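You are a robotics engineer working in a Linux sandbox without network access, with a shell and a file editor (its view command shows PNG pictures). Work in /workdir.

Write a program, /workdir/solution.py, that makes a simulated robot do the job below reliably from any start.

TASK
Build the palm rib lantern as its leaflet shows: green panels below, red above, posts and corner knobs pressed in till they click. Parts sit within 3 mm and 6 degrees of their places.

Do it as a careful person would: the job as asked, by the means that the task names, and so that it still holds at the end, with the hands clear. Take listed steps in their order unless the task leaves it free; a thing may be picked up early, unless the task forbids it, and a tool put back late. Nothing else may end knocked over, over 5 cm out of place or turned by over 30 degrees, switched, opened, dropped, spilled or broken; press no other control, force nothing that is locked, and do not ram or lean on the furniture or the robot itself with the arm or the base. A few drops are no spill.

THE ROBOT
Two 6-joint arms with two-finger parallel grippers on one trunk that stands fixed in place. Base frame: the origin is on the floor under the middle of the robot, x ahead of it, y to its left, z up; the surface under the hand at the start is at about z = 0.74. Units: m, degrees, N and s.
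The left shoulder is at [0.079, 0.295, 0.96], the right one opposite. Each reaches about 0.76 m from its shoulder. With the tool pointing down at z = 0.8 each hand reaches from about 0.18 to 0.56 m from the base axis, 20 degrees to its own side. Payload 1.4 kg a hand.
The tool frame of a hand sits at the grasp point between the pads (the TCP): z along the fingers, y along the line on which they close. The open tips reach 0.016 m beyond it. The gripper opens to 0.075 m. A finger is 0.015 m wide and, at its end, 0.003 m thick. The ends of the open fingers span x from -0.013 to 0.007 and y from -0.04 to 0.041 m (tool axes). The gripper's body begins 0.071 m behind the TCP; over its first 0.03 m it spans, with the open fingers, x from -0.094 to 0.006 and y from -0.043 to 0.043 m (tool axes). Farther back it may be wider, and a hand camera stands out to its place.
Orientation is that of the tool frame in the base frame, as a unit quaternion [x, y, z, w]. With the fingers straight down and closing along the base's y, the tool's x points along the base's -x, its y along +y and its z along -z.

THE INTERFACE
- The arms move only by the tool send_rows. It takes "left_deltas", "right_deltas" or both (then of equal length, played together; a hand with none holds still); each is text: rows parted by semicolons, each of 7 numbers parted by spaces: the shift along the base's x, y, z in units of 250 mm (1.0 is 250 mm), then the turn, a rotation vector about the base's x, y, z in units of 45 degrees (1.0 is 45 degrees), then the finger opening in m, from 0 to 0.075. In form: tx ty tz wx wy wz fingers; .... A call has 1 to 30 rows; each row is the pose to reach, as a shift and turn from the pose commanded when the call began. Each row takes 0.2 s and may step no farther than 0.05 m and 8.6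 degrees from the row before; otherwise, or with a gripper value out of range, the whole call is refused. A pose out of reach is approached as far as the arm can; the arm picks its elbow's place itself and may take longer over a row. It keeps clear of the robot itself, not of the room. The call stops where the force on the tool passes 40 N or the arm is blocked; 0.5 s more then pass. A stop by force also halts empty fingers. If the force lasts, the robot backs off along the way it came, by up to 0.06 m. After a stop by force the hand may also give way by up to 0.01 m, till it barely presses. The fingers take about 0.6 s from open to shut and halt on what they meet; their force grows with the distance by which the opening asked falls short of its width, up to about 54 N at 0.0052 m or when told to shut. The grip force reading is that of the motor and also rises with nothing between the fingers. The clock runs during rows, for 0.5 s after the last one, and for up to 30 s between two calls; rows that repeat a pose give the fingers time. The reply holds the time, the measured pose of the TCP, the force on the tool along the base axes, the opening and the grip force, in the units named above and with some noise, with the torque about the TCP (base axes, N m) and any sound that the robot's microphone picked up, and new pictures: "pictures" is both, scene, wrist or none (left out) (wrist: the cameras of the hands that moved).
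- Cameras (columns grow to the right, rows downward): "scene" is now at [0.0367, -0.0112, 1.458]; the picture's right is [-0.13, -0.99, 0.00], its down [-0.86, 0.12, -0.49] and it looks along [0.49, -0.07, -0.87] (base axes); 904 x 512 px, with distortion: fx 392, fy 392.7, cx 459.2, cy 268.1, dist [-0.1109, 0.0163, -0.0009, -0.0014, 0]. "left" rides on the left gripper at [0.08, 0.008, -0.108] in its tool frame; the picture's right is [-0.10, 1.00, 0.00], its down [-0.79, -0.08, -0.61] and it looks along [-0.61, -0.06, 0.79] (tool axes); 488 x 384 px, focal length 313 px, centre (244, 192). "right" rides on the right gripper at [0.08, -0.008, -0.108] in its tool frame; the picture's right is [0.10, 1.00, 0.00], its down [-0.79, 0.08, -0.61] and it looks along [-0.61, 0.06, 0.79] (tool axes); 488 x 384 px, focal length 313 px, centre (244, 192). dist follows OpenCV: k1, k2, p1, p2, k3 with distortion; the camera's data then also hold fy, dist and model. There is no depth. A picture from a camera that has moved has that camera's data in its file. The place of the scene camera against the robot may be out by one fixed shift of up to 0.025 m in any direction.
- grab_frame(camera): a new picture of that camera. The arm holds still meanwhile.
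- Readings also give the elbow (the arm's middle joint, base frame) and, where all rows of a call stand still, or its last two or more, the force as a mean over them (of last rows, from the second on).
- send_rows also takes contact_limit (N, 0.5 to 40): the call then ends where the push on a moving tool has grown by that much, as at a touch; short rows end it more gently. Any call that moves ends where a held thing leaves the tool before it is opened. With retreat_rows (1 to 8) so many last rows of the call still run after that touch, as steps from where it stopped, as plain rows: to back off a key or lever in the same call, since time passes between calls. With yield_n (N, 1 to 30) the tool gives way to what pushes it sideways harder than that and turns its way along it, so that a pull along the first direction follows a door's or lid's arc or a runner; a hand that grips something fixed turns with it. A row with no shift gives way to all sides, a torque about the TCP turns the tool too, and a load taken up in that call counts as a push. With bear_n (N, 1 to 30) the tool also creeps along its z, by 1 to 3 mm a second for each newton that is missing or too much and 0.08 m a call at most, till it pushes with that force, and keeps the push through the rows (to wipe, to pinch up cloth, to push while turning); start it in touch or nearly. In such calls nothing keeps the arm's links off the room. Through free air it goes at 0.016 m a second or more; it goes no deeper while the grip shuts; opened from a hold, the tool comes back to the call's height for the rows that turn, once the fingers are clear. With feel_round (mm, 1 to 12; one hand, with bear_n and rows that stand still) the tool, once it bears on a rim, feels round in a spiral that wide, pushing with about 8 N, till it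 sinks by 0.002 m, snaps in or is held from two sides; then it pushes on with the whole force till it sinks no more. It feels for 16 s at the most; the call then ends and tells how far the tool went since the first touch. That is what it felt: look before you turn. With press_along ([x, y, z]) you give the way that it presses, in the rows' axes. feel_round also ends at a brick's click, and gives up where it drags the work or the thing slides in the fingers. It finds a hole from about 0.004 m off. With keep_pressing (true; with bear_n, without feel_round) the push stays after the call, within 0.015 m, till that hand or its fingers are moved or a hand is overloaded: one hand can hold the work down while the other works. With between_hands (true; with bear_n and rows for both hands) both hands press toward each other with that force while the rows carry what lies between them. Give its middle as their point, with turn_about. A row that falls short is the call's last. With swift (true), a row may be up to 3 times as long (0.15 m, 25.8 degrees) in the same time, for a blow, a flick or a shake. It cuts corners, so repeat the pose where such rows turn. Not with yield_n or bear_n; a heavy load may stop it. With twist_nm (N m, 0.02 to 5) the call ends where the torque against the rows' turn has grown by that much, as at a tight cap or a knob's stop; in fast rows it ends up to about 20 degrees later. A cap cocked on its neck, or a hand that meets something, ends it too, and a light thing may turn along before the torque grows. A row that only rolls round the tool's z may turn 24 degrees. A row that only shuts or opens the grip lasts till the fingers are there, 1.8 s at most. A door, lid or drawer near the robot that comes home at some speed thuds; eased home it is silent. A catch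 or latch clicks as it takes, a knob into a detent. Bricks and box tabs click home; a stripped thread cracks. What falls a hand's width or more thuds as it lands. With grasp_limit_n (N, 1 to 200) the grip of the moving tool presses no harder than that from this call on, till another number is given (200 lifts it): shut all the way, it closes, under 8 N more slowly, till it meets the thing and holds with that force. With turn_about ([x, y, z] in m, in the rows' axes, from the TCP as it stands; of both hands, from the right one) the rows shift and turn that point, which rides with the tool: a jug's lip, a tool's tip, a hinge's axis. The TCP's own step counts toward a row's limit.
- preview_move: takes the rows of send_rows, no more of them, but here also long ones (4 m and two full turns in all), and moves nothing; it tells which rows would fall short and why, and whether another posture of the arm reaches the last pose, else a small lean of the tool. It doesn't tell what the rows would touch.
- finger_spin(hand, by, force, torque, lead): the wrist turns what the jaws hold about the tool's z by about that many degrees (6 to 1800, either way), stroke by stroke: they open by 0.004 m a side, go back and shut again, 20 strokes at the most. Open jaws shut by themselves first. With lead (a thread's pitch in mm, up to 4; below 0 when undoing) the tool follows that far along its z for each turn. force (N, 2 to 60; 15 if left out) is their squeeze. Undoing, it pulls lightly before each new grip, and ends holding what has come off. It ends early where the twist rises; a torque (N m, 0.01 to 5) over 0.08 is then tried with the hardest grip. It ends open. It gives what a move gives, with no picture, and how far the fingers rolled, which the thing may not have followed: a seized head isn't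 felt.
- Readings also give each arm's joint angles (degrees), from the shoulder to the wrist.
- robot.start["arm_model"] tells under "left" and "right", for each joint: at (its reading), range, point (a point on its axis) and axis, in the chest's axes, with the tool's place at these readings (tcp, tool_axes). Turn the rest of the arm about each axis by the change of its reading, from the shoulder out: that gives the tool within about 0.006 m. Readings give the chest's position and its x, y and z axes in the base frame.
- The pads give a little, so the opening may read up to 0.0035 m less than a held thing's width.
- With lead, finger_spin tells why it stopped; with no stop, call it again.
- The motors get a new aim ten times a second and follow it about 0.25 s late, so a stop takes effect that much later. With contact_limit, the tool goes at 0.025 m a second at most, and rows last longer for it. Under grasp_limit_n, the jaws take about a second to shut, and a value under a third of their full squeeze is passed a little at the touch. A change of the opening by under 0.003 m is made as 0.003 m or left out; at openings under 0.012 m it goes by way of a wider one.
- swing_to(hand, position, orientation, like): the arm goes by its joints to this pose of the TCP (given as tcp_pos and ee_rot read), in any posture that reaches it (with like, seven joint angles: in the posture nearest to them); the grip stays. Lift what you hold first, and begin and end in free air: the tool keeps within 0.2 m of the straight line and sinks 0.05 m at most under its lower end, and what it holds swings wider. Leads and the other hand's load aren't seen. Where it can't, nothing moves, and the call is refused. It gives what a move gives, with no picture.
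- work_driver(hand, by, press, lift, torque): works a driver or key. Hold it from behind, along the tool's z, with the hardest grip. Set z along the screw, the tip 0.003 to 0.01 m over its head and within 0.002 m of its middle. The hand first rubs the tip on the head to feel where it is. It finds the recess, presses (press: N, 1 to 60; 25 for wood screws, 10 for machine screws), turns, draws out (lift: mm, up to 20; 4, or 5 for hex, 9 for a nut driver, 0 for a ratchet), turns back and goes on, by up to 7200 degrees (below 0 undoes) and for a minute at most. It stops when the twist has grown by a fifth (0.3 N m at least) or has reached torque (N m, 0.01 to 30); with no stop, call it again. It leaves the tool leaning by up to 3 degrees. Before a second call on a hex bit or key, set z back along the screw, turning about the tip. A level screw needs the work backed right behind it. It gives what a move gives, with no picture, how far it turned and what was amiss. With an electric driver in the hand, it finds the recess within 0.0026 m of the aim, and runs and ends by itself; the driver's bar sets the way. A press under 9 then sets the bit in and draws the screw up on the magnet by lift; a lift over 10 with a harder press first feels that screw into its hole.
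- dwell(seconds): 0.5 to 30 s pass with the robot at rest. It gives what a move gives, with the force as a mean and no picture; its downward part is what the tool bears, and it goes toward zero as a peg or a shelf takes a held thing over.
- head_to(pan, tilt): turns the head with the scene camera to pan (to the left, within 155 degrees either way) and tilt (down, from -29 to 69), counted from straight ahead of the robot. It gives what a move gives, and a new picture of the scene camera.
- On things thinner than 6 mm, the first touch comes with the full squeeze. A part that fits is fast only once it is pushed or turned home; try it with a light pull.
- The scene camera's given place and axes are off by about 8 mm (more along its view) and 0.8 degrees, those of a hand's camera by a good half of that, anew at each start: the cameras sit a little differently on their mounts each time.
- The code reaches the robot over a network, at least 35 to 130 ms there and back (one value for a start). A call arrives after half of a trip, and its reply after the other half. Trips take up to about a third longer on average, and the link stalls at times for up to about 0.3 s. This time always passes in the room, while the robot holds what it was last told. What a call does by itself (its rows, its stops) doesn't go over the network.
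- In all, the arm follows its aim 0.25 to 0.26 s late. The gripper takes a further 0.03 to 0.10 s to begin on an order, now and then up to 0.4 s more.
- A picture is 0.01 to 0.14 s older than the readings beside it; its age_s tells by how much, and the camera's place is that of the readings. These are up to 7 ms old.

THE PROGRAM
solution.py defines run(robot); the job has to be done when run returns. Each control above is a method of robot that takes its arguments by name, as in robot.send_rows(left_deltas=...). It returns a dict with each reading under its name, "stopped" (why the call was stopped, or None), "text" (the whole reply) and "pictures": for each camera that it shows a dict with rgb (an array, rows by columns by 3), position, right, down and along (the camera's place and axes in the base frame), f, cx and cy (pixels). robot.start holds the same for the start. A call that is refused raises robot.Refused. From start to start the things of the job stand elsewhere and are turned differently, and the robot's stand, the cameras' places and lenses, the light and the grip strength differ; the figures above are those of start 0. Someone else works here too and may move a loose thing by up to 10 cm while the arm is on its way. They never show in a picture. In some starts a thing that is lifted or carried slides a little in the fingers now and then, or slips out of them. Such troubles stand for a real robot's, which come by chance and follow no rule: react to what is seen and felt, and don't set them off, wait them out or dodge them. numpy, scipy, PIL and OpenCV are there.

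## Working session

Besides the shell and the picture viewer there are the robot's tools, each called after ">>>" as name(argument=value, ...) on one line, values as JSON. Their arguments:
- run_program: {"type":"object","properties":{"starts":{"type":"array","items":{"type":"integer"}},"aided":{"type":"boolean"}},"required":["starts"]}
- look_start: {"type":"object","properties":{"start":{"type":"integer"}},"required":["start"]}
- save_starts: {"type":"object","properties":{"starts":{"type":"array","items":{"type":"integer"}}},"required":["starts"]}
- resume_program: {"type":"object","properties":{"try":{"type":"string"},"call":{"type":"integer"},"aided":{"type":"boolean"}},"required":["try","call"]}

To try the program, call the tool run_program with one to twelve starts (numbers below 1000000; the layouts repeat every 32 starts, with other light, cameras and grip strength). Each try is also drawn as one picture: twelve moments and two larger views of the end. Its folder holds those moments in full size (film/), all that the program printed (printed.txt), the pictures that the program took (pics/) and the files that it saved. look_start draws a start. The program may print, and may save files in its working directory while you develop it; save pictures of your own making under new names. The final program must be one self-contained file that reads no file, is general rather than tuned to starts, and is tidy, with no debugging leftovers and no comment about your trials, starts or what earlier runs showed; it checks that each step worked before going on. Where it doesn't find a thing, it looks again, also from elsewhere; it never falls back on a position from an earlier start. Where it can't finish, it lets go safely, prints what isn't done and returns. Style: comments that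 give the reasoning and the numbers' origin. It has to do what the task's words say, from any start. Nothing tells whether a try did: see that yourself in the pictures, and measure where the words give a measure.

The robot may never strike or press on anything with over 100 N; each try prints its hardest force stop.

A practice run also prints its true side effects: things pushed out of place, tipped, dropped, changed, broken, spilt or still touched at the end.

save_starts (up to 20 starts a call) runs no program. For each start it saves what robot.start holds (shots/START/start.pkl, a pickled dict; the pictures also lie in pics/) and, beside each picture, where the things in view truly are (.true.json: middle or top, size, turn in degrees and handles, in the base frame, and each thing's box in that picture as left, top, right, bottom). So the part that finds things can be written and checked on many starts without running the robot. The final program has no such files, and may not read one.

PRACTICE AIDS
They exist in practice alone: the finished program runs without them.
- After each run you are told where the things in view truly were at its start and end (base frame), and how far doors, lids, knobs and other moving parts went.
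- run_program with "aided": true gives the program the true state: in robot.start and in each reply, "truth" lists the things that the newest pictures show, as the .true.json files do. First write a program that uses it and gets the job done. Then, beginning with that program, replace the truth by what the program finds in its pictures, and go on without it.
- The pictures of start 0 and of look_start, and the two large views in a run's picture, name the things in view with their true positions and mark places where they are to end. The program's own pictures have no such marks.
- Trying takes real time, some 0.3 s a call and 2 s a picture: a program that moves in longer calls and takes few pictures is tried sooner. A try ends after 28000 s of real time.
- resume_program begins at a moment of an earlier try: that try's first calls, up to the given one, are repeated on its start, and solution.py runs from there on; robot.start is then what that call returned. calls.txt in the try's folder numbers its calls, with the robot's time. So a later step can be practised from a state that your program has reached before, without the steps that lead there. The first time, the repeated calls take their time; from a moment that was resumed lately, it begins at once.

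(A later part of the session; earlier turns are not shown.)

```bash
cd /workdir && cat src/p6*.py
```

```text
# ------------------------------------------------------------------------- looking at the bench

AREA = ((0.14, 0.80), (-0.72, 0.62))  # all of the table that the hands can reach
# Pan and tilt.  The first view takes in all of that area; the others are for a second look.
HEAD_POSES = ((0, 62), (-15, 56), (15, 56), (0, 68))
LANDMARKS = (BASE, FRAME, POST_RACK, PANEL_RACK)  # large enough to tell where a camera is
# How far the parts may stand off the middle of their seats.
IN_SEAT = {PANEL_RACK: spread([1 * MM, 0.6 * MM, 0.1 * MM], [1.2, 0.1, 0.3]), POST_RACK: spread(0.3 * MM, 0.3),
           BASE: spread([0.7 * MM, 0.7 * MM, 1.5 * MM], 0.7)}


class Seat:
    """A place for a kind of part, on a parent or on the table.

    entry is how far over it the part first meets something, and clicks whether it is pressed home.
    """

    def __init__(self, kind, parent, local, entry=0.0, clicks=False):
        self.kind, self.parent, self.local, self.entry, self.clicks = kind, parent, local, entry, clicks

    @property
    def pose(self):
        return self.local if self.parent is None else self.parent.pose @ self.local


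class Bench(World):
    """The robot at its table: it finds the kit, calibrates the arms and keeps track of all parts."""

    def __init__(self, robot):
        super().__init__()
        self.robot = robot
        self.arms = [Arm(self, side) for side in SIDES]
        self.arms[0].other, self.arms[1].other = self.arms[::-1]
        # The scene camera's stated errors, with the lean of the robot's stand on top.
        self.head = Camera(self, spread([15 * MM, 15 * MM, 20 * MM], 1.1))
        self.parts = []  # all that lies on the table or stands in a rack, and the racks
        self.lost = []  # those that are not where they were thought to be
        self.dropped = set()  # those that may have fallen over, till it has been seen how they lie
        self.seats = []  # in the racks and in the lantern
        self.unclicked = {}  # parts that stand loose in the lantern, and how often each has been pressed
        self.offered = None  # the part that was last offered to a seat in the lantern
        self.empty_places = []  # where a close look has shown no thing of a kind, whatever the scene camera says
        self.sounds, self.faults = [], []
        self.wall = self.overview = self.shots = None
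        self.base = self.add(BASE)
        self.lose(self.base)

    def call(self, name, **arguments):
        reply = getattr(self.robot, name)(**arguments)
        for arm in self.arms:
            if arm.side + "_tcp_pos" in reply:
                arm.take_readings(reply)
        self.sounds.append(reply.get("heard", ""))
        return reply

    def park(self):
        """Swings the hands aside, the outer one first; one that holds a part only if something is missing."""
        for arm in sorted(self.arms, key=lambda arm: -arm.pose[1, 3] * arm.sign):
            if not arm.held or self.lost:
                arm.park()

    def take_picture(self, camera):
        name = "scene" if camera is self.head else camera.arm.side
        picture = Picture(self.call("grab_frame", camera=name)["pictures"][name])
        if camera is self.head:
            camera.given = picture.given
        else:  # a picture's axes are given more finely than the tool's, but its place has an offset of its own
            axes = (picture.given @ inverse(camera.given))[:3, :3]
            camera.arm.take_pose(camera.arm.read_pose[:3, 3], axes, camera.arm.read)
        picture.blinds = np.vstack([arm.blinds() for arm in self.arms if arm is not camera.arm])
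        return picture

    def look(self, cameras, *wanted):
        """Takes pictures and fits the things to them, the large and steady ones first.

        Returns for each of the wanted things whether it is there, or None where it is hidden.
        A thing is believed to have shifted or gone only after a pause and a second look.
        """
        steady = [thing for thing in self.of_kind(*LANDMARKS) if not isinstance(thing.parent, Arm)]
        first = [thing for thing in wanted if thing.kind in FINGERS.values() or thing in steady]
        for again in (False, True):
            self.shots = [(self.take_picture(camera), camera) for camera in cameras]
            before, found = self.snapshot(), {}
            for thing in dict.fromkeys(first + steady + list(wanted)):
                if thing in self.things and thing in wanted:
                    found[thing] = self.recognise(thing)
                elif thing in self.things:
                    # A corner of a thing that was not aimed at is easily mistaken, so it is not searched for.
                    self.fit_shots(thing, enough=0.8, doubt=4)
            if again or not {"shifted", "gone"} & set(found.values()):
                return [None if found.get(thing) is None else found[thing] != "gone" for thing in wanted]
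            self.restore(before)
            self.call("dwell", seconds=1)

    def fit_shots(self, thing, **options):
        # A hand's own camera sees a held panel edge on, which can mislead, so it comes last.
        shots = sorted(self.shots, key=lambda shot: shot[1].arm is thing.parent)
        return np.array([self.observe(thing, *shot, **options) for shot in shots], float)

    def mishaps(self, thing):
        """Moves a thing's estimate, in turn, to each of the ways in which it may have shifted."""
        before, holder = self.snapshot(), thing.parent
        held = isinstance(holder, Arm)
        if held or holder is self.base:
            # A post's long edges fit wherever it has slid to, so each height is tried by itself.
            for slide in np.arange(0, 0.031, 0.005):
                self.restore(before)
                if held:
                    pads = holder.pose @ shift(*GRIP_POINT)
                    thing.local = shift(*-slide * pads[2, :3] * [1, 0, 1]) @ thing.local
                    thing.loosen_about(pads, spread([3 * MM, 0.4 * MM, 3 * MM], [2, 6, 2]))
                else:  # a part in the lantern is guided, so can only stand too high
                    thing.local = shift(z=slide + 0.005) @ thing.local
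                    thing.loosen(spread([0, 0, 2.5 * MM], 0))
                yield
        else:
            (holder or thing).let_slide(0.012, 8)
            yield

    def recognise(self, thing):
        """Fits a thing in the last pictures: it is 'there', 'shifted' or 'gone', or hidden (None)."""
        before, height = self.snapshot(), thing.pose[2, 3]
        shares = self.fit_shots(thing)
        shown = ~np.isnan(shares)
        if not shown.any():
            return None
        held, share = isinstance(thing.parent, Arm), shares[shown].mean()
        # Pale wood before pale wood shows half of its edges; an empty place shows a third at the most.
        best = max(share + 0.08, 0.7), "there" if shares[shown].max() >= 0.4 else "gone", self.snapshot()
        if share < (0.92 if held else 0.8) and thing in self.parts:
            self.restore(before)
            if self.vouched_for(thing):
                return "there"
            for _ in self.mishaps(thing):
                share = np.nan_to_num(self.fit_shots(thing))[shown].mean()
                if share > best[0] and (held or thing.pose[2, 3] > height - 4 * MM) and self.plain_to_see(thing):
                    best = share, "shifted", self.snapshot()
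            self.restore(best[2])
        return best[1]

    def plain_to_see(self, thing):
        """Whether a loose part shows its colour in the last pictures; a sliver of edges fits almost anywhere."""
        loose = thing.parent is None and thing is not self.base
        return not loose or max(self.evidence(thing, *shot) or 0 for shot in self.shots) > 0.3

    def vouched_for(self, thing):
        """Whether a base, of which only a sliver may show, has its posts or its frame where they belong."""
        witnesses = [part for part in self.things if part.parent is thing is self.base and part.kind in (POST, FRAME)]
        shares = np.array([self.fit_shots(part, enough=2, doubt=4) for part in witnesses])
        return not np.isnan(shares).all() and np.nanmean(shares) > 0.7  # one post alone can fit by the wrong ribs

    def of_kind(self, *kinds):
        return [thing for thing in self.parts if thing.kind in kinds]

    def add(self, kind, local=np.eye(4), deviations=np.zeros(6), parent=None):
        self.parts.append(Thing(self, kind, local, deviations, parent))
        return self.parts[-1]

    def lose(self, thing, dropped=False):
        if thing not in self.lost:
            self.lost.append(thing)
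            self.things.remove(thing)
        if thing.kind in (LYING if dropped else RACKED):
            self.dropped.add(thing)

    def free_seats(self, kind, in_lantern):
        """The empty seats for a kind of part, either in the lantern or in its rack."""
        def taken(seat):
            return any(thing.parent is seat.parent and (thing.kind is kind or not in_lantern)
                       and length(thing.local[:2, 3] - seat.local[:2, 3]) < 0.02 for thing in self.things)

        return [seat for seat in self.seats
                if seat.kind is kind and (seat.parent is self.base) == in_lantern and not taken(seat)]

    def back_in_seat(self, part, picture, camera):
        """Whether a lost part shows in its rack, or in the seat over which it was lost; it is then put there."""
        under = [seat for seat in self.free_seats(part.kind, True) if length((seat.pose - part.pose)[:2, 3]) < 0.02]
        for seat in self.free_seats(part.kind, False) + under:
            if seat.parent not in self.lost and (self.evidence(seat, picture, camera) or 0) > 0.25:
                part.put(seat.parent, seat.local, IN_SEAT[seat.parent.kind])
                self.things.append(part)
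                if seat.clicks:
                    self.unclicked[part] = 0
                return True
        return False

    def find_on_table(self, thing, picture, camera, area, enough):
        """Whether a lost thing shows on the table, turned as nearly as can be as it was; it is then put there."""
        kind, contents = thing.kind, [part for part in self.things if part.parent is thing]
        over = thing in self.dropped
        rests = fallen(kind) if over else turn("z", yaw_of(thing.pose)) @ upright(kind)
        shunned = [place for missed, place in self.empty_places if missed is kind and camera is self.head]
        others = [other for other in self.things if other not in contents]
        thing.kind, self.things = filled(kind, [(part.kind, part.local) for part in contents]), others + [thing]
        found = self.locate(thing, rests, picture, camera, area, 0.55 if over else enough, shunned)
        # How a fallen part lies shows only from close by, so the scene camera merely tells where to look.
        found = found and not (over and camera is self.head)
        thing.kind, self.things = kind, others + [thing] * found + contents
        return found

    def search_picture(self, picture, camera, area=AREA, clear_only=False):
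        """Looks for the lost things.  Three quarters of a thing's edges can fit on another thing, so
        clear finds come first."""
        for enough, thing in itertools.product([0.85] if clear_only else [0.85, 0.55], self.lost[:]):
            if thing in self.lost and (self.back_in_seat(thing, picture, camera)
                                       or self.find_on_table(thing, picture, camera, area, enough)):
                self.lost.remove(thing)

    def survey(self):
        """Finds the kit with the scene camera, with both arms out of the way."""
        self.park()
        panel_rack, post_rack, panels = self.find_racks()
        for kind, slot in zip(panels, PANEL_SLOTS):
            self.add(kind, slot, IN_SEAT[PANEL_RACK], panel_rack)
            self.seats += [Seat(either, panel_rack, slot, SLOT_DEPTH) for either in PANELS.values()]
        for slot in POST_SLOTS:
            self.add(POST, slot, IN_SEAT[POST_RACK], post_rack)
            self.seats.append(Seat(POST, post_rack, slot, SLOT_DEPTH))
        for kind in [FRAME, ROOF, CUP, CANDLE] + [KNOB] * 4:
            self.lose(self.add(kind))
        self.search_picture(self.overview, self.head, clear_only=True)
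        self.fence(self.overview)
        Thing(self, DECK_FRONT, np.eye(4), np.zeros(6))  # no sooner: the camera's place was too little known

    def find_racks(self):
        """Turns the head till it shows both racks; returns them and the kind of panel in each slot."""
        panel_rack = self.add(filled(PANEL_RACK, [(PANELS[GREEN], slot) for slot in PANEL_SLOTS]))
        post_rack = self.add(filled(POST_RACK, [(POST, slot) for slot in POST_SLOTS]))
        unseen = self.snapshot()
        for pan, tilt in HEAD_POSES:
            self.call("head_to", pan=pan, tilt=tilt)
            picture = self.overview = self.take_picture(self.head)
            if all(self.locate(rack, upright(rack.kind), picture, self.head, AREA) for rack in (panel_rack, post_rack)):
                panels = [self.weave(panel_rack.pose @ slot, picture) for slot in PANEL_SLOTS]
                if all(panels.count(kind) == 4 for kind in PANELS.values()):
                    panel_rack.kind, post_rack.kind = PANEL_RACK, POST_RACK
                    return panel_rack, post_rack, panels
            self.restore(unseen)
        raise Trouble("the racks with four posts, four green and four red panels are not to be seen")

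    def weave(self, pose, picture):
        """The kind of the panel at this pose, by the colour of its weave; None if it shows none."""
        points = carry(inverse(self.head.pose) @ pose, np.array(box(range(-36, 37, 4), [0], range(26, 44, 3))) * MM)
        green, red = (share.mean() for share in picture.shares_at(points, GREEN, RED))
        return PANELS[GREEN if green > red else RED] if max(green, red) >= 0.15 else None

    def fence(self, picture):
        """Puts a wall where the bare table ends behind the kit: at the leaflet and at others' things.

        The table is scanned along rays from under the camera, as that is where tall things seem to lie.
        """
        xs, slopes, eye = np.arange(0.38, 0.90, 0.005), np.arange(-1.0, 1.0, 0.012), self.head.pose[:3, 3]
        ys = eye[1] + np.outer(xs - eye[0], slopes)
        points = carry(inverse(self.head.pose), shift(xs[:, None], ys, TABLE)[..., :3, 3])
        layers = np.stack([picture.shares[BLUE], 1.0 - picture.covered(self.things, self.head.pose)])
        blue, shown = picture.shares_at(points, 0, 1, layers=layers)
        strange, found = shown * (1 - blue), np.full(len(slopes), len(xs) - 1)
        for i in range(len(xs) - 14, 3, -1):
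            found[(blue[i - 4:i].mean(0) > 0.5) & (strange[i:i + 14].mean(0) > 0.85)] = i
        # The leaflet's foot is missed at its corners and behind the posts, so an end also counts
        # for 6 cm to either side, unless the table is seen to go on there.
        nearest = [found[max(j - 7, 0):j + 8].min() for j in range(len(slopes))]
        ends = [i if strange[i:i + 5, j].max() > 0.75 or blue[i:i + 10, j].mean() < 0.25 else found[j]
                for j, i in enumerate(nearest)]
        blocks, first = [], 0
        for j in range(1, len(slopes) + 1):
            if j == len(slopes) or np.ptp(ends[first:j + 1]) > 2:
                i = min(ends[first:j])
                x, span = xs[i] / MM, (ys[i, first] / MM - 4, ys[i, j - 1] / MM + 4)
                if x < 820:  # the leaflet leans back by more than 25 degrees
                    blocks += [block((x, x + 100), span, (0, 60)), block((x + 25, x + 125), span, (60, 280))]
                first = j
        kind = obstacle("wall", blocks or [block((900, 1000), (-600, 600), (0, 280))])
        self.wall = self.wall or Thing(self, kind, shift(z=TABLE), np.zeros(6))
        self.wall.kind = kind

    def bare(self, points, ignoring=()):
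        """Whether the last overview shows bare table at the points, or one of the ignored things."""
        picture = self.overview
        ignored = cv2.dilate(picture.covered(ignoring, self.head.pose), np.ones((5, 5)))
        layers = np.maximum(picture.shares[BLUE], ignored)
        return picture.shares_at(carry(inverse(self.head.pose), points), 0, layers=layers[None])[0] > 0.5

    def views(self, arm, target, distances, pitches=(-15, 45), aside=0.0, count=400):
        """Random true joint angles from which the arm's camera sees the target clear of the fingers."""
        def draw(low, high):
            return self.rng.uniform(low, high, count)

        heading = np.degrees(np.arctan2(target[1] - arm.sign * SHOULDER[1], target[0] - SHOULDER[0]))
        axes = pointing(heading + draw(-65, 65), draw(*pitches)) @ turn("x", draw(-15, 15))
        mount = arm.camera.given @ arm.camera.error
        # The fingers fill the picture's lower half, so the target is put about 14 degrees above its middle.
        rays = np.c_[draw(-aside, aside), -0.25 + draw(0, aside / 2), np.ones(count)]
        aims = carry(mount, draw(*distances)[:, None] * unit(rays))
        joints = arm.joints_at(shift(*target) @ axes @ shift(*-aims.T))
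        return joints[arm.room(joints) > 8]

    def calibrate(self, arm):
        """Shows the arm's camera the large parts from postures as unlike as can be."""
        arm.other.park()
        targets = [thing for thing in self.of_kind(*LANDMARKS)
                   if thing not in self.lost and (thing.kind is BASE or arm.sign * thing.pose[1, 3] > 0)]
        targets.sort(key=lambda thing: thing.kind is not BASE)
        visited, seen = [], 0
        for target in (targets * 14)[:14]:
            # At first the hand may be 4 cm from where it is thought to be.
            margin = 0.055 if seen < 2 else 0.03
            views = self.views(arm, target.pose[:3, 3] + 0.02 * Z, (0.2, 0.3))
            if visited:
                merits = np.min([length(views - joints) for joints in visited], 0)
            else:  # the first view is taken with a straight wrist
                merits = -length(views[:, 4:] - [90, 0])
            views = views[np.argsort(-merits)[:60]]
            views = views[arm.gaps(views) >= margin] if len(views) else views
            if not len(views):
                continue
            visited.append(views[0])
            try:
                arm.travel(views[0], margin)
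            except Trouble as trouble:
                print(f"Trouble: {trouble}.")
                continue
            self.shots = [(self.take_picture(arm.camera), arm.camera)]
            # The fingers, seen a few times, tie the camera to the tool.
            for finger in arm.fingers * (seen < 3):
                self.fit_shots(finger)
            # All else rests on these fits, so only good ones are learnt from.
            if self.fit_shots(target, enough=0.85)[0] >= 0.85:
                seen += 1
                for thing in self.of_kind(*LANDMARKS):
                    if thing is not target and thing not in self.lost:
                        self.fit_shots(thing, enough=0.85, doubt=4)
                if seen >= 3:
                    self.search_picture(*self.shots[0], clear_only=True)
            if seen == 7:
                break
        if seen < 5:
            raise Trouble(f"the {arm.side} hand's camera does not find the kit")
```

```bash
cd /workdir && cat src/p7*.py src/p8*.py
```

```text
# ------------------------------------------------------------------------------ choosing a grip

STANDOFF = 0.085  # from this far back the open hand's camera sees a part whole


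def holds(points, pitches, best_pitch, width, play, cost=0.0, frame=np.eye(4)):
    """A family of grips: the tool's poses in the part's frame, their costs, widths and openings.

    points are where on the part the pads may close, across its y axis, with the fingers pitched as
    in pointing(); best_pitch is the pitch that suits the part's seat.  width lies between the pads,
    and play is how much wider they open.  Sizes are given in millimetres, in the frame that is given
    or else in the part's own.
    """
    rows = np.array([(*point, pitch, rank) for rank, point in enumerate(points) for pitch in pitches], float)
    return (frame @ shift(*rows[:, :3].T * MM) @ pointing(0, rows[:, 3]) @ shift(*-GRIP_POINT),
            cost + np.minimum(((rows[:, 3] - best_pitch) / 15) ** 2, 12) + 0.2 * rows[:, 4],
            np.full(len(rows), width * MM), np.full(len(rows), (width + play) * MM))


def righting_holds(aside, height, width, play):
    """Grips on a part that lies.  To stand it up the hand swings by 90 degrees, all that the table
    leaves to it.  They lie a little aside of the part's axis, so that the fingertips clear the table."""
    return [holds([(-side * aside, 0, height)], pitches, 0, width, play, cost=-5)
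            for side, pitches in ((1, (58, 64, 70, 80, 95, 115)), (-1, (-42, -46, -52, -60, -75, -90)))]


def flat_holds(kind, heading, places, pitches, width, clear):
    """Grips from above across a long part that lies, at places along it from its middle and with the
    fingertips' lowest corner so far clear of the table."""
    frame = inverse(LYING[kind]) @ turn("z", heading)
    depths = 8 * (np.cos(np.radians(pitches)) + np.abs(np.sin(np.radians(pitches))))
    return [holds([(x, 0, clear + depth) for x in places], [pitch], 10, width, 14, frame=frame)
            for pitch, depth in zip(pitches, depths)]


class Handling:
    """How a kind of part is held and put in.

    The shutting pads may tip it on its edge by one of the leans, which adds to the hand's reach.
    It is first brought to hover over its seat's mouth, higher than it can have slid down between
    the pads, and may be let go as far over the seat as one of the drops.
    """

    def __init__(self, *families, squeeze=200, leans=(0,), hover=18, drops=(0,)):
        self.grips, self.costs, self.widths, self.openings = map(np.concatenate, zip(*families))
        self.squeeze, self.hover, self.drops = squeeze, hover * MM, np.array(drops) * MM
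        self.leans = shift(z=15 * MM) @ turn("x", leans) @ shift(z=-15 * MM)
        self.lean_costs = np.abs(leans) / 5


# At 22 degrees the hand follows a lower panel farthest down between the posts.
PANEL_HOLDS = holds([(0, 0, 53)], range(-10, 61, 5), 22, 6, 22)
HANDLING = {
    # The base is too wide for the hand, which takes it between the recess and an outer face.
    BASE: Handling(holds([(0, 49.2, 27.5), (0, -49.2, 27.5)], range(0, 41, 5), 12, 51.6, 14)),
    # Where there is no room round the cup, its wall is pinched; the flat pads span 2 mm of its curve.
    CUP: Handling(holds([(0, 0, 20)], range(-45, 56, 5), 12, 44.6, 20),
                  holds([(0, 19.8, 20), (0, -19.8, 20)], range(0, 41, 10), 20, 5, 14, cost=8),
                  leans=(0, 10, -10), drops=(0, 3)),
    # The candle's shell is plastic, so it gets less than the full squeeze that wood and metal take.
    CANDLE: Handling(holds([(0, 0, 35)], range(-45, 56, 5), 12, 36, 20), *righting_holds(0, 33, 36, 20),
                     squeeze=40, leans=(0, 10, -10)),
    # At 10 degrees the fingertips are right under the wrist, which is best for pressing.
    POST: Handling(holds([(0, 0, 105), (0, 0, 92), (0, 0, 120)], range(0, 71, 5), 12, 18, 16),
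                   *righting_holds(4, 105, 18, 16), hover=36),
    # The rack's slots let a panel lean by 9 degrees, and each degree adds 4 mm to the reach.
    PANELS[GREEN]: Handling(PANEL_HOLDS, leans=(0, 7, -7), drops=range(0, 50, 8)),
    PANELS[RED]: Handling(PANEL_HOLDS, leans=(0, 7, -7), drops=range(0, 20, 8)),
    FRAME: Handling(holds([(0, 57.35, 10.5), (0, -57.35, 10.5)], range(-10, 41, 5), 8, 35.3, 22)),
    # Grips off the middle are for a knob that stands close behind a rack, or at the end of the reach.
    # There the camera all but touches the table, and the centre of the knob's dome is kept 2.5 mm
    # inside the pads' ends, from which it would be squeezed out.
    KNOB: Handling(holds([(0, 0, 13), (0, 0, 16), (0, 0, 19)], range(-45, 51, 5), 12, 20.6, 18),
                   holds([(4, 0, 17)], range(0, 41, 5), 12, 20.6, 18, cost=2),
                   holds([(-2.5, 0, 17), (-1, 0, 19), (0.5, 0, 21)], range(50, 57), 12, 20.6, 11, cost=1),
                   *righting_holds(3, 13, 20.6, 14),
                   leans=(0, 10, -10, 20, -20, 25, -25, 30, -30), drops=(0, 3, 6)),
    ROOF: Handling(holds([(0, 0, 42)], range(-45, 61, 5), 12, 21, 24)),
}
# A fallen post or panel is picked up near one end, which leaves room for the other hand to take it over.
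PICKING_UP = {POST: Handling(*flat_holds(POST, 0, (-40, -55), range(-20, 51, 10), 18, 3),
                             *flat_holds(POST, 180, [52], range(-20, 11, 10), 18, 3))}
PICKING_UP.update({kind: Handling(*flat_holds(kind, 0, [42], range(-20, 31, 10), PANEL_HEIGHT, 2),
                                  *flat_holds(kind, 180, [42], range(-20, 31, 10), PANEL_HEIGHT, 2))
                   for kind in PANELS.values()})


def spins(kind):
    """The turns that leave a kind of part as it was."""
    return turn("z", np.arange(0, 360, 360 / (kind.turns or 24)))


def backed(tool, distances):
    return tool[..., None, :, :] @ shift(z=-np.asarray(distances))


def raised(tool, heights):
    return shift(z=heights) @ tool[..., None, :, :]


def posture_costs(arm, paths):
    """For paths (..., n, 4, 4) of the tool: small where all joints stay far from their ends."""
    joints = arm.joints_at(paths)
    room = arm.room(joints).min(-1)
    twisted = np.nan_to_num((joints[..., 0, 4] - 90) ** 2 / 50 ** 2 + joints[..., 0, 5] ** 2 / 110 ** 2)
    costs = np.where(room > 1, (np.maximum(22 - room, 0) / 10) ** 2 + twisted, np.inf)
    for stop in arm.stops:
        # The squared difference of two sets of axes is about twice the squared angle between them.
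        unlike = (((paths - stop)[..., :3, :] / [0.4, 0.4, 0.4, 0.03]) ** 2).sum((-1, -2)).min(-1)
        costs = costs + 5 * np.exp(-unlike / 2)
    return costs


def gap_cost(gap):
    """The hand arrives within about 2 mm, so less room than that is no room."""
    return np.inf if gap < 2.5 * MM else (max(0.012 - gap, 0) / 0.006) ** 2


def press_cost(arm, tool, opening):
    """A press takes a command up to 10 cm beyond the tool, which the robot must still think possible.

    The pushes run from 16 to 40 N; room is asked for the middle one.
    """
    read = arm.as_read(arm.joints_at(tool))
    command = read + arm.strain(-28 * Z, read)
    return 6 * max(step_up(arm.leeway(command[None], opening)[0], 0, -0.03), step_up(joint_room(command), 0, -5))


def cheapest(bounds, extra, limit=np.inf):
    """The least of bound + extra(index) over an array of bounds, with its index and extra's result."""
    best = (limit, None, None)
    for flat in np.argsort(bounds, axis=None):
        index = np.unravel_index(flat, bounds.shape)
        if bounds[index] >= best[0] - 0.15:
            break
        cost, result = extra(index, best[0] - bounds[index])
        if bounds[index] + cost < best[0]:
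            best = (bounds[index] + cost, index, result)
    return best


def choose(arms, part, seats, limit=np.inf, turning=True, ways=HANDLING):
    """The best way to take a part and put it on one of the seats, or None if none is under the limit.

    A plan holds the part, the arm, the tool's pose in the part's frame before the pads shut (take)
    and after (grip), the seat as turned for this grip, and how high over it the part is let go (drop).
    Without turning, the part ends on the seat as it is given.  A part that is held keeps its grip.
    """
    handling, turns = ways[part.kind], spins(part.kind)
    top = seats[0].entry + handling.hover
    grips, costs, widths, held = handling.grips, handling.costs, handling.widths, isinstance(part.parent, Arm)
    if held:
        arms, grips, costs, widths = [part.parent], inverse(part.local)[None], np.zeros(1), [part.parent.held_width]
    elif not turning:
        grips, costs, turns = np.vstack(turns[:, None] @ grips), np.tile(costs, len(turns)), turns[:1]
    tipped = np.vstack(turns @ handling.leans[:, None])
    takes = part.pose @ tipped @ grips[:, None]
    puts = (np.array([seat.pose for seat in seats])[:, None] @ turns)[None] @ grips[:, None, None]
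    ways_in = backed(takes, np.linspace(0, STANDOFF, 5))
    ways_up = raised(takes, [0.015, 0.035])
    ways_down = raised(puts, np.linspace(0, top, 4))
    take_bounds = np.array([posture_costs(arm, np.concatenate([ways_in, ways_up], -3)) for arm in arms])
    take_bounds = np.zeros((1, 1, 1)) if held else take_bounds + np.repeat(handling.lean_costs, len(turns))
    put_bounds = np.array([posture_costs(arm, ways_down) for arm in arms])

    def both_ends(index, limit):
        arm, grip = arms[index[0]], index[1]
        width, opening = widths[grip % len(widths)], handling.openings[grip % len(widths)]

        def gap(poses, opening, skip=()):
            """Brushing what lies under the hand does no harm, so room below it counts fourfold."""
            joints = arm.joints_at(poses)
            least = arm.gaps(joints, opening, skip, others=arm.PARKED).min() if arm.room(joints).min() > 0 else 0.0
            if not 0 < least < 0.012:
                return least
            return min(4 * least, arm.gaps(joints, opening, skip, others=arm.PARKED, higher=9 * MM).min())

        def take_cost(k, _):
            if held:
                return 0.0, None
            cost = gap_cost(gap(ways_in[grip][k], opening, [part]))
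            return cost + gap_cost(gap(ways_up[grip][k], width, [part])) / 4 if cost < np.inf else cost, None

        def put_cost(k, _):
            best = (np.inf, 0.0)
            for drop in handling.drops:
                if drop / 0.02 < best[0]:
                    tool = shift(z=drop) @ puts[grip][k]
                    path = np.vstack([raised(tool, np.linspace(0, top - drop, 6)), backed(tool, [0.02, 0.04])])
                    best = min(best, (drop / 0.02 + gap_cost(gap(path, width + 8 * MM, [part])), drop))
            pressed = seats[k[0]].clicks and best[0] < np.inf
            return best[0] + (press_cost(arm, puts[grip][k], width) if pressed else 0), best[1]

        def sifted(bounds, poses, opening):
            """Rules out, all at once, the poses at which the hand would be inside something."""
            bounds, left = bounds.copy(), bounds < limit + bounds.min()
            if left.any():
                gaps = arm.gaps(arm.joints_at(poses[left]), opening, [part], others=arm.PARKED)
                bounds[left] += np.where(gaps > 0, 0, np.inf)
            return bounds

        bounds = take_bounds[index] if held else sifted(take_bounds[index], takes[grip], opening)
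        take, spin, _ = cheapest(bounds, take_cost, limit + take_bounds[index].min())
        if spin is None:
            return np.inf, None
        bounds = sifted(put_bounds[index], shift(z=handling.drops[-1]) @ puts[grip], width + 8 * MM)
        put, where, drop = cheapest(bounds, put_cost, limit + put_bounds[index].min())
        if where is None:
            return np.inf, None
        goal, turned = seats[where[0]], turns[spin[0] % len(turns)]
        seat = Seat(goal.kind, goal.parent, goal.local @ turns[where[1]] @ inverse(turned), goal.entry, goal.clicks)
        plan = SimpleNamespace(part=part, arm=arm, take=tipped[spin] @ grips[grip], grip=turned @ grips[grip],
                               width=width, opening=opening, seat=seat, drop=drop)
        return take + put - take_bounds[index].min() - put_bounds[index].min(), plan

    cost, _, plan = cheapest(costs + take_bounds.min(2) + put_bounds.min((2, 3)), both_ends, limit)
    if plan:
        plan.cost = cost
    return plan


# ------------------------------------------------------------------------- taking and putting

def foot_of(kind):
    """A dozen points round a part's lower end."""
    foot = kind.cloud[kind.cloud[:, 2] < 0.02]
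    return foot[::len(foot) // 12]


class Worker(Bench):
    """Takes parts and puts them in their seats."""

    def expect(self, cameras, *things, just_put=False):
        """Looks at things and gives up the first that is missing; a holder comes before its contents."""
        things = [thing for thing in things if thing]
        for thing, there in zip(things, self.look(cameras, *things)):
            if there is False:
                if not isinstance(thing.parent, Arm):
                    # What has just been let go, or is missed twice in one place, may well be there on its side.
                    place = thing.pose[:3, 3]
                    again = any(kind is thing.kind and length(place - was) < 0.05 for kind, was in self.empty_places)
                    self.lose(thing, dropped=just_put or again or tilt_of(thing.pose) > 45)
                    self.empty_places.append((thing.kind, place))
                    if thing.kind in RACKED:  # more likely seen badly than gone
                        cameras[0].arm.stops.append(cameras[0].arm.pose)
                raise Trouble(f"the {thing.kind.name} is not where it was")

    def best_view(self, arm, marks, elevation=35, avoid=None, others=None):
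        """True joint angles from which the arm's camera sees most of the marks (points), or None.

        From 35 degrees above, heights still show well and the table lies behind the marks.
        avoid is a direction along which the camera should not look.
        """
        target = marks.mean(0)
        views = self.views(arm, target, (0.2, 0.4), (45 - elevation, 110 - elevation), 0.4, 1200)
        views = views[arm.apart(views, others) > 0.025]
        cameras = arm.pose_at(views) @ arm.camera.given
        sights = unit(cameras[:, :3, 3] - target)
        costs = length(cameras[:, :3, 3] - target) / 0.1 + np.maximum(25 - arm.room(views), 0) / 20
        costs += ((np.degrees(np.arcsin(sights[:, 2])) - elevation) / 26) ** 2
        if avoid is not None:
            costs += 4 * (sights @ avoid) ** 2
        things, blinds = [thing for thing in self.things if thing.parent is not arm], arm.other.blinds()
        own = [SimpleNamespace(kind=kind, pose=shift(y=side * 0.0375)) for side, kind in FINGERS.items()]

        def hindrance(index, limit):
            eye, to_tool = cameras[index][:3, 3], arm.camera.given @ inverse(cameras[index])
            hidden = first_hits(own, arm.camera.given[:3, 3], carry(to_tool, marks))[0] < 1
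            if 6 * hidden.mean() < limit:
                hidden |= (first_hits(things, eye, marks)[0] < 0.96) | behind_balls(blinds, eye, marks)
            if 6 * hidden.mean() > limit or arm.gaps(views[index], 0.075, others=others)[0] < 0.025:
                return np.inf, None
            return 6 * hidden.mean(), views[index]

        return cheapest(np.where(costs.argsort().argsort() < 150, costs, np.inf), hindrance)[2]

    # ---- taking

    def approach(self, plan):
        """Brings the open hand round the part, looking on the way."""
        arm, part = plan.arm, plan.part
        planned, loose = part.pose, part.parent if part.parent in self.parts else part
        loose.let_slide(1 * MM, 0.3)
        arm.travel(arm.joints_at(backed(part.pose @ plan.take, [STANDOFF])[0]), grip=plan.opening)
        for distance in (0.03, 0, None):
            self.expect([arm.camera], part)
            if length(part.pose[:3, 3] - planned[:3, 3]) > 0.012:
                raise Trouble(f"the {part.kind.name} has been moved")
            if distance is not None:
                arm.glide(backed(part.pose @ plan.take, [distance])[0])
        tight = plan.cost > 4  # such a grip has little room, or lies at the end of the reach
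        arm.settle(part.pose @ plan.take, GRIP_POINT[None], (0.7 if tight else 1.2) * MM, tries=4 if tight else 2)

    def seize(self, plan):
        """Shuts the hand on the part, which from then on rides with it."""
        arm, part = plan.arm, plan.part
        arm.set_grip(0, grasp_limit_n=HANDLING[part.kind].squeeze)
        # The pads centre the part and square it up; its place between them stays as it was.
        pads = shift(*GRIP_POINT)
        off = twist_of(inverse(arm.pose @ pads) @ part.pose @ plan.take @ pads)
        part.put(arm, pads @ nudge(off * [1, 0, 1, 0, 1, 0]) @ inverse(plan.grip @ pads), np.zeros(6))
        part.loosen_about(arm.pose @ pads, spread([1 * MM, 0.4 * MM, 1 * MM], [1, 1.5, 1]))
        arm.held, arm.held_width = part, plan.width
        arm.check_hold()

    def lift(self, arm):
        """Draws the held part straight up till it is free."""
        poses = raised(arm.pose, np.arange(0.02, 0.2, 0.01))
        joints = arm.joints_at(poses)
        joints = joints[np.cumprod(arm.room(joints) > 0) > 0]
        if not len(joints):
            raise Trouble(f"the {arm.held.kind.name} is too far out to be lifted")
        gaps = arm.gaps(joints, load=arm.load())
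        arm.glide(poses[np.argmax(np.minimum(gaps, 0.02) - 1e-4 * np.arange(len(gaps)))], step=0.006)

    def hand_across(self, giver):
        """Passes a post or a panel that was picked up flat to the other hand, which takes it as from the rack.

        The hands meet in a V over the table's middle, higher than all things.
        """
        part = giver.held
        if part.kind is POST:
            alike, family = spins(POST), holds([(0, 0, 120)], [15], 15, 18, 16)
        else:
            alike = np.vstack([spins(part.kind), spins(part.kind) @ shift(z=PANEL_HEIGHT * MM) @ turn("y", 180)])
            family = holds([(-10, 0, 53)], [20], 20, 6, 22)
        (grip,), _, (width,), (opening,) = family
        # Of the four ways round that look alike, one has the giver above the part and at its far end.
        tools = alike @ inverse(part.local)
        way = np.argmax(10 * tools[:, 0, 3] - giver.sign * tools[:, 1, 2])
        meetings = box((0.38, 0.42, 0.46), (1.0, 1.04), (-30, 0, 30), (15, 30, 45), (35, 45, 55))
        x, z, yaw, pitch, lean = np.array(meetings).T
        axes = turn("z", yaw) @ turn("y", -pitch) @ turn("x", lean * giver.sign)
        places = shift(x, 0, z) @ axes @ shift(z=0.02 - grip[2, 3])
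        costs = 0
        for arm, tool in ((giver, tools[way]), (giver.other, grip)):
            gaps = arm.gaps(np.nan_to_num(arm.joints_at(places @ tool)), skip=[part], others=arm.PARKED)
            costs = costs + posture_costs(arm, backed(places @ tool, [0, STANDOFF])) + 10 * step_up(gaps, 0.04, 0.01)
        giver.travel(giver.joints_at(places[np.argmin(costs)] @ tools[way]))
        self.measure_held(giver, None, [giver.camera])
        plan = SimpleNamespace(part=part, arm=giver.other, take=inverse(alike[way]) @ grip, grip=grip,
                               width=width, opening=opening, cost=0)
        self.approach(plan)
        self.seize(plan)
        giver.held = None
        giver.set_grip(0.075)
        giver.glide(backed(giver.pose, [STANDOFF])[0], step=0.008)

    # ---- putting

    def over(self, plan, heights):
        """The tool's poses that hold the part so high over its seat."""
        return shift(z=heights) @ plan.seat.pose @ inverse(plan.part.local)

    def measure_held(self, arm, parent, cameras):
        """Looks at the held part, which may have slid and swung between the pads, and at what it goes into."""
        part = arm.held
        part.loosen_about(arm.pose @ shift(*GRIP_POINT), spread([1.5 * MM, 0.1 * MM, 1.5 * MM], [0.3, 1.5, 0.3]))
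        if parent:
            parent.let_slide(0.3 * MM, 0.2)
        in_hand, in_place = self.look(cameras, part, parent or part)
        if parent and in_place is False:
            self.lose(parent)
            raise Trouble(f"the {parent.kind.name} is not where it was")
        if parent and in_hand is False:
            raise Trouble(f"the {part.kind.name} has shifted in the hand")

    def bring(self, plan):
        """Carries the part to over its seat.  Returns the cameras that can watch it go in."""
        arm, other, hover = plan.arm, plan.arm.other, HANDLING[plan.part.kind].hover
        top = plan.seat.entry + hover
        arm.travel(arm.joints_at(self.over(plan, top)))
        marks = carry(plan.part.pose, foot_of(plan.part.kind))
        way_down, way_out = self.over(plan, np.linspace(0, top, 3)), backed(self.over(plan, plan.drop), [0.04])
        way = np.nan_to_num(arm.joints_at(np.vstack([way_down, way_out])))
        # The second camera should look across the first one's line of sight, and at a panel's face.
        sight = unit(arm.camera.pose[:3, 3] - marks.mean(0))
        avoid = plan.part.pose[:3, 0] if plan.part.kind in PANELS.values() else sight
        view = self.best_view(other, np.vstack([marks, marks - hover * Z]), avoid=avoid, others=way)
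        if view is None:
            return [arm.camera]
        other.travel(view, grip=0.075)
        return [arm.camera, other.camera]

    def height(self, plan):
        return plan.part.pose[2, 3] - plan.seat.pose[2, 3]

    def lower(self, plan, height, push=0.0, aside=None):
        """Lets the part down to a height over its seat; returns the height that it has got to.

        With aside (x, y), it is first raised off what it rests on, and comes down that far to the side.
        """
        start = self.height(plan)
        rise = np.zeros(0) if aside is None else start + np.array([0, 2, 3, 3, 3, 3]) * MM
        fall = np.linspace(np.r_[start, rise][-1], height, 4 + int(min(abs(start - height) / MM, 20 - len(rise))))
        poses = self.over(plan, np.r_[rise, fall, [height] * 4])
        if aside is not None:
            poses[2:, :2, 3] += aside
        plan.arm.shiver(poses, 0.45, push)
        return self.height(plan)

    def slide_in(self, plan):
        """Lowers the part by stages, short ones at the mouth; False if it does not find its way in.

        The arm gives 0.4 N per millimetre that it is kept from going, so a stage presses but lightly.
        The mouths catch a part from 1.5 mm off, so six tries that far round the aim double the range.
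        """
        entry = plan.seat.entry
        stages = [entry - depth * MM for depth in (5, 15, 25, 35, 65, 100) if entry - depth * MM > plan.drop + 2 * MM]
        asides = [None, *ring(1.5 * MM, 0, sides=6)[[0, 2, 4, 1, 3, 5], :2]]
        for height in stages + [plan.drop]:
            allowed = height + (3 * MM if height > entry - 6 * MM else 5 * MM)
            if not any(self.lower(plan, height, aside=aside) < allowed for aside in asides):
                # A panel is in its grooves only below the pegs and the flare, 30 mm down.
                if self.height(plan) > entry - (0.03 if plan.part.kind in PANELS.values() else 0.007):
                    return False
                self.lower(plan, height, push=6)
        if not plan.drop:
            self.lower(plan, 0, push=2.5)
        return True

    def back_up(self, plan):
        plan.arm.glide(self.over(plan, plan.seat.entry + HANDLING[plan.part.kind].hover), step=0.006)

    def insert(self, plan, cameras):
        """Lines the part up over its seat in two steps, with a look before each, and lets it down."""
        arm, entry = plan.arm, plan.seat.entry
        for _ in range(4):
            for height, within in ((entry + 6 * MM, 2 * MM), (entry + 3 * MM, 0.6 * MM)):
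                self.measure_held(plan.arm, plan.seat.parent, cameras)
                arm.settle(self.over(plan, height), carry(plan.part.local, foot_of(plan.part.kind)), within)
            if self.height(plan) < entry + 7 * MM and self.slide_in(plan):
                return
            print(f"The {plan.part.kind.name} hangs {self.height(plan) / MM:.0f} mm over its seat.")
            self.back_up(plan)
        raise Trouble(f"the {plan.part.kind.name} does not go into its seat")

    def press(self, plan, since):
        """Presses ever harder till a snap is heard after the given call.

        The push leans a little towards the lantern's middle, so that the base cannot tip over its edge.
        """
        way = unit(-Z + 0.08 * unit((plan.seat.parent.pose[:3, 3] - plan.seat.pose[:3, 3]) * [1, 1, 0]))

        def clicked():
            return any("snap" in sound or "click" in sound for sound in self.sounds[since:])

        for force in (16, 22, 28, 34, 40):
            if clicked():
                break
            plan.arm.glide(self.over(plan, 0))
            if not plan.arm.pulse(force * way):
                break
        return clicked()

    def press_home(self, plan, cameras, since):
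        """Presses a post or a knob in and lets go.  One that has not clicked is taken afresh later."""
        presses = self.unclicked.pop(plan.part, 0) + 1
        if not self.press(plan, since):
            self.unclicked[plan.part] = presses
            plan.arm.glide(self.over(plan, 0))
            self.measure_held(plan.arm, self.base, cameras)
            if self.height(plan) > plan.seat.entry - 3 * MM:
                self.back_up(plan)
                raise Trouble(f"the {plan.part.kind.name} has missed its seat")
        self.release(plan)

    def release(self, plan):
        """Opens the hand and draws it back; the part is taken to stand in its seat."""
        arm, part, seat = plan.arm, plan.part, plan.seat
        arm.glide(self.over(plan, max(self.height(plan), 0)))  # unstrained, so that the hand does not spring
        if seat.parent:
            part.put(seat.parent, seat.local, IN_SEAT[BASE])
        else:
            part.put(None, shift(*(part.pose - seat.pose)[:2, 3]) @ seat.pose, np.zeros(6))
            part.let_slide(3 * MM, 3)
        arm.held = None
        arm.set_grip(arm.held_width + 8 * MM)
        arm.glide(backed(arm.pose, [0.04])[0], step=0.008)

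    def leave(self, plan, cameras):
        """Lets go of a part that has no click, and looks whether it is down in its seat.

        Lifted out again it could jam and take the lantern along, so it is only ever pushed on down.
        """
        for attempt in range(3):
            self.release(plan)
            self.expect(cameras, plan.seat.parent, plan.part, just_put=True)
            # The edges of a panel's rails, 7 mm apart, can be taken for each other; the frame will tell.
            if self.height(plan) < (8 if plan.part.kind in PANELS.values() else 5) * MM:
                return
            if attempt == 2 or self.height(plan) < plan.drop:
                break
            plan.arm.glide(plan.part.pose @ plan.grip, step=0.008)
            self.seize(plan)
            self.lower(plan, plan.drop, push=6)
        self.faults.append(f"a {plan.part.kind.name} seems to stand {self.height(plan) / MM:.0f} mm too high")

    def put(self, plan):
        """Puts the held part in its seat."""
        cameras = self.bring(plan)
        since = len(self.sounds)
        self.offered = plan.part if plan.seat.parent is self.base else None
        self.insert(plan, cameras)
        if plan.seat.clicks:
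            self.press_home(plan, cameras, since)
        else:
            self.leave(plan, cameras)

    def touch_down(self, plan):
        """Lowers a part till the table stops it, as one camera alone can mistake how low it hangs.

        A step that the table does not let through adds about 3 N to the push.
        """
        before = np.inf
        for aim in np.arange(0, -36, -7) * MM:
            height = self.lower(plan, aim, push=1.5)
            if before - height < 2.5 * MM:
                break
            before = height
        plan.part.local = inverse(plan.arm.pose) @ shift(z=-height) @ plan.part.pose

    def set_down(self, plan):
        """Puts the held part on the table, where a millimetre does not matter.

        The base is slid there: held by one side, it is too heavy to be lifted.
        """
        arm, part = plan.arm, plan.part
        if part is not self.base:
            arm.travel(arm.joints_at(self.over(plan, HANDLING[part.kind].hover)))
            self.measure_held(arm, None, [arm.camera])
        arm.glide(self.over(plan, plan.drop + (1 if part is self.base else 4) * MM), step=0.008)
        if plan.drop:
            self.lower(plan, plan.drop)
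        else:
            self.touch_down(plan)
        self.release(plan)
        self.expect([arm.camera], part, just_put=True)

    def carry_out(self, plan):
        arm, part = plan.arm, plan.part
        arm.other.park()
        if arm.held is None:
            in_lantern = part.parent is self.base
            self.approach(plan)
            self.seize(plan)
            if in_lantern:
                return self.press_home(plan, [arm.camera], len(self.sounds))
            if part is not self.base:
                self.lift(arm)
        if plan.seat.parent:
            self.put(plan)
        elif part.kind in PICKING_UP:
            self.hand_across(arm)
        else:
            self.set_down(plan)
```

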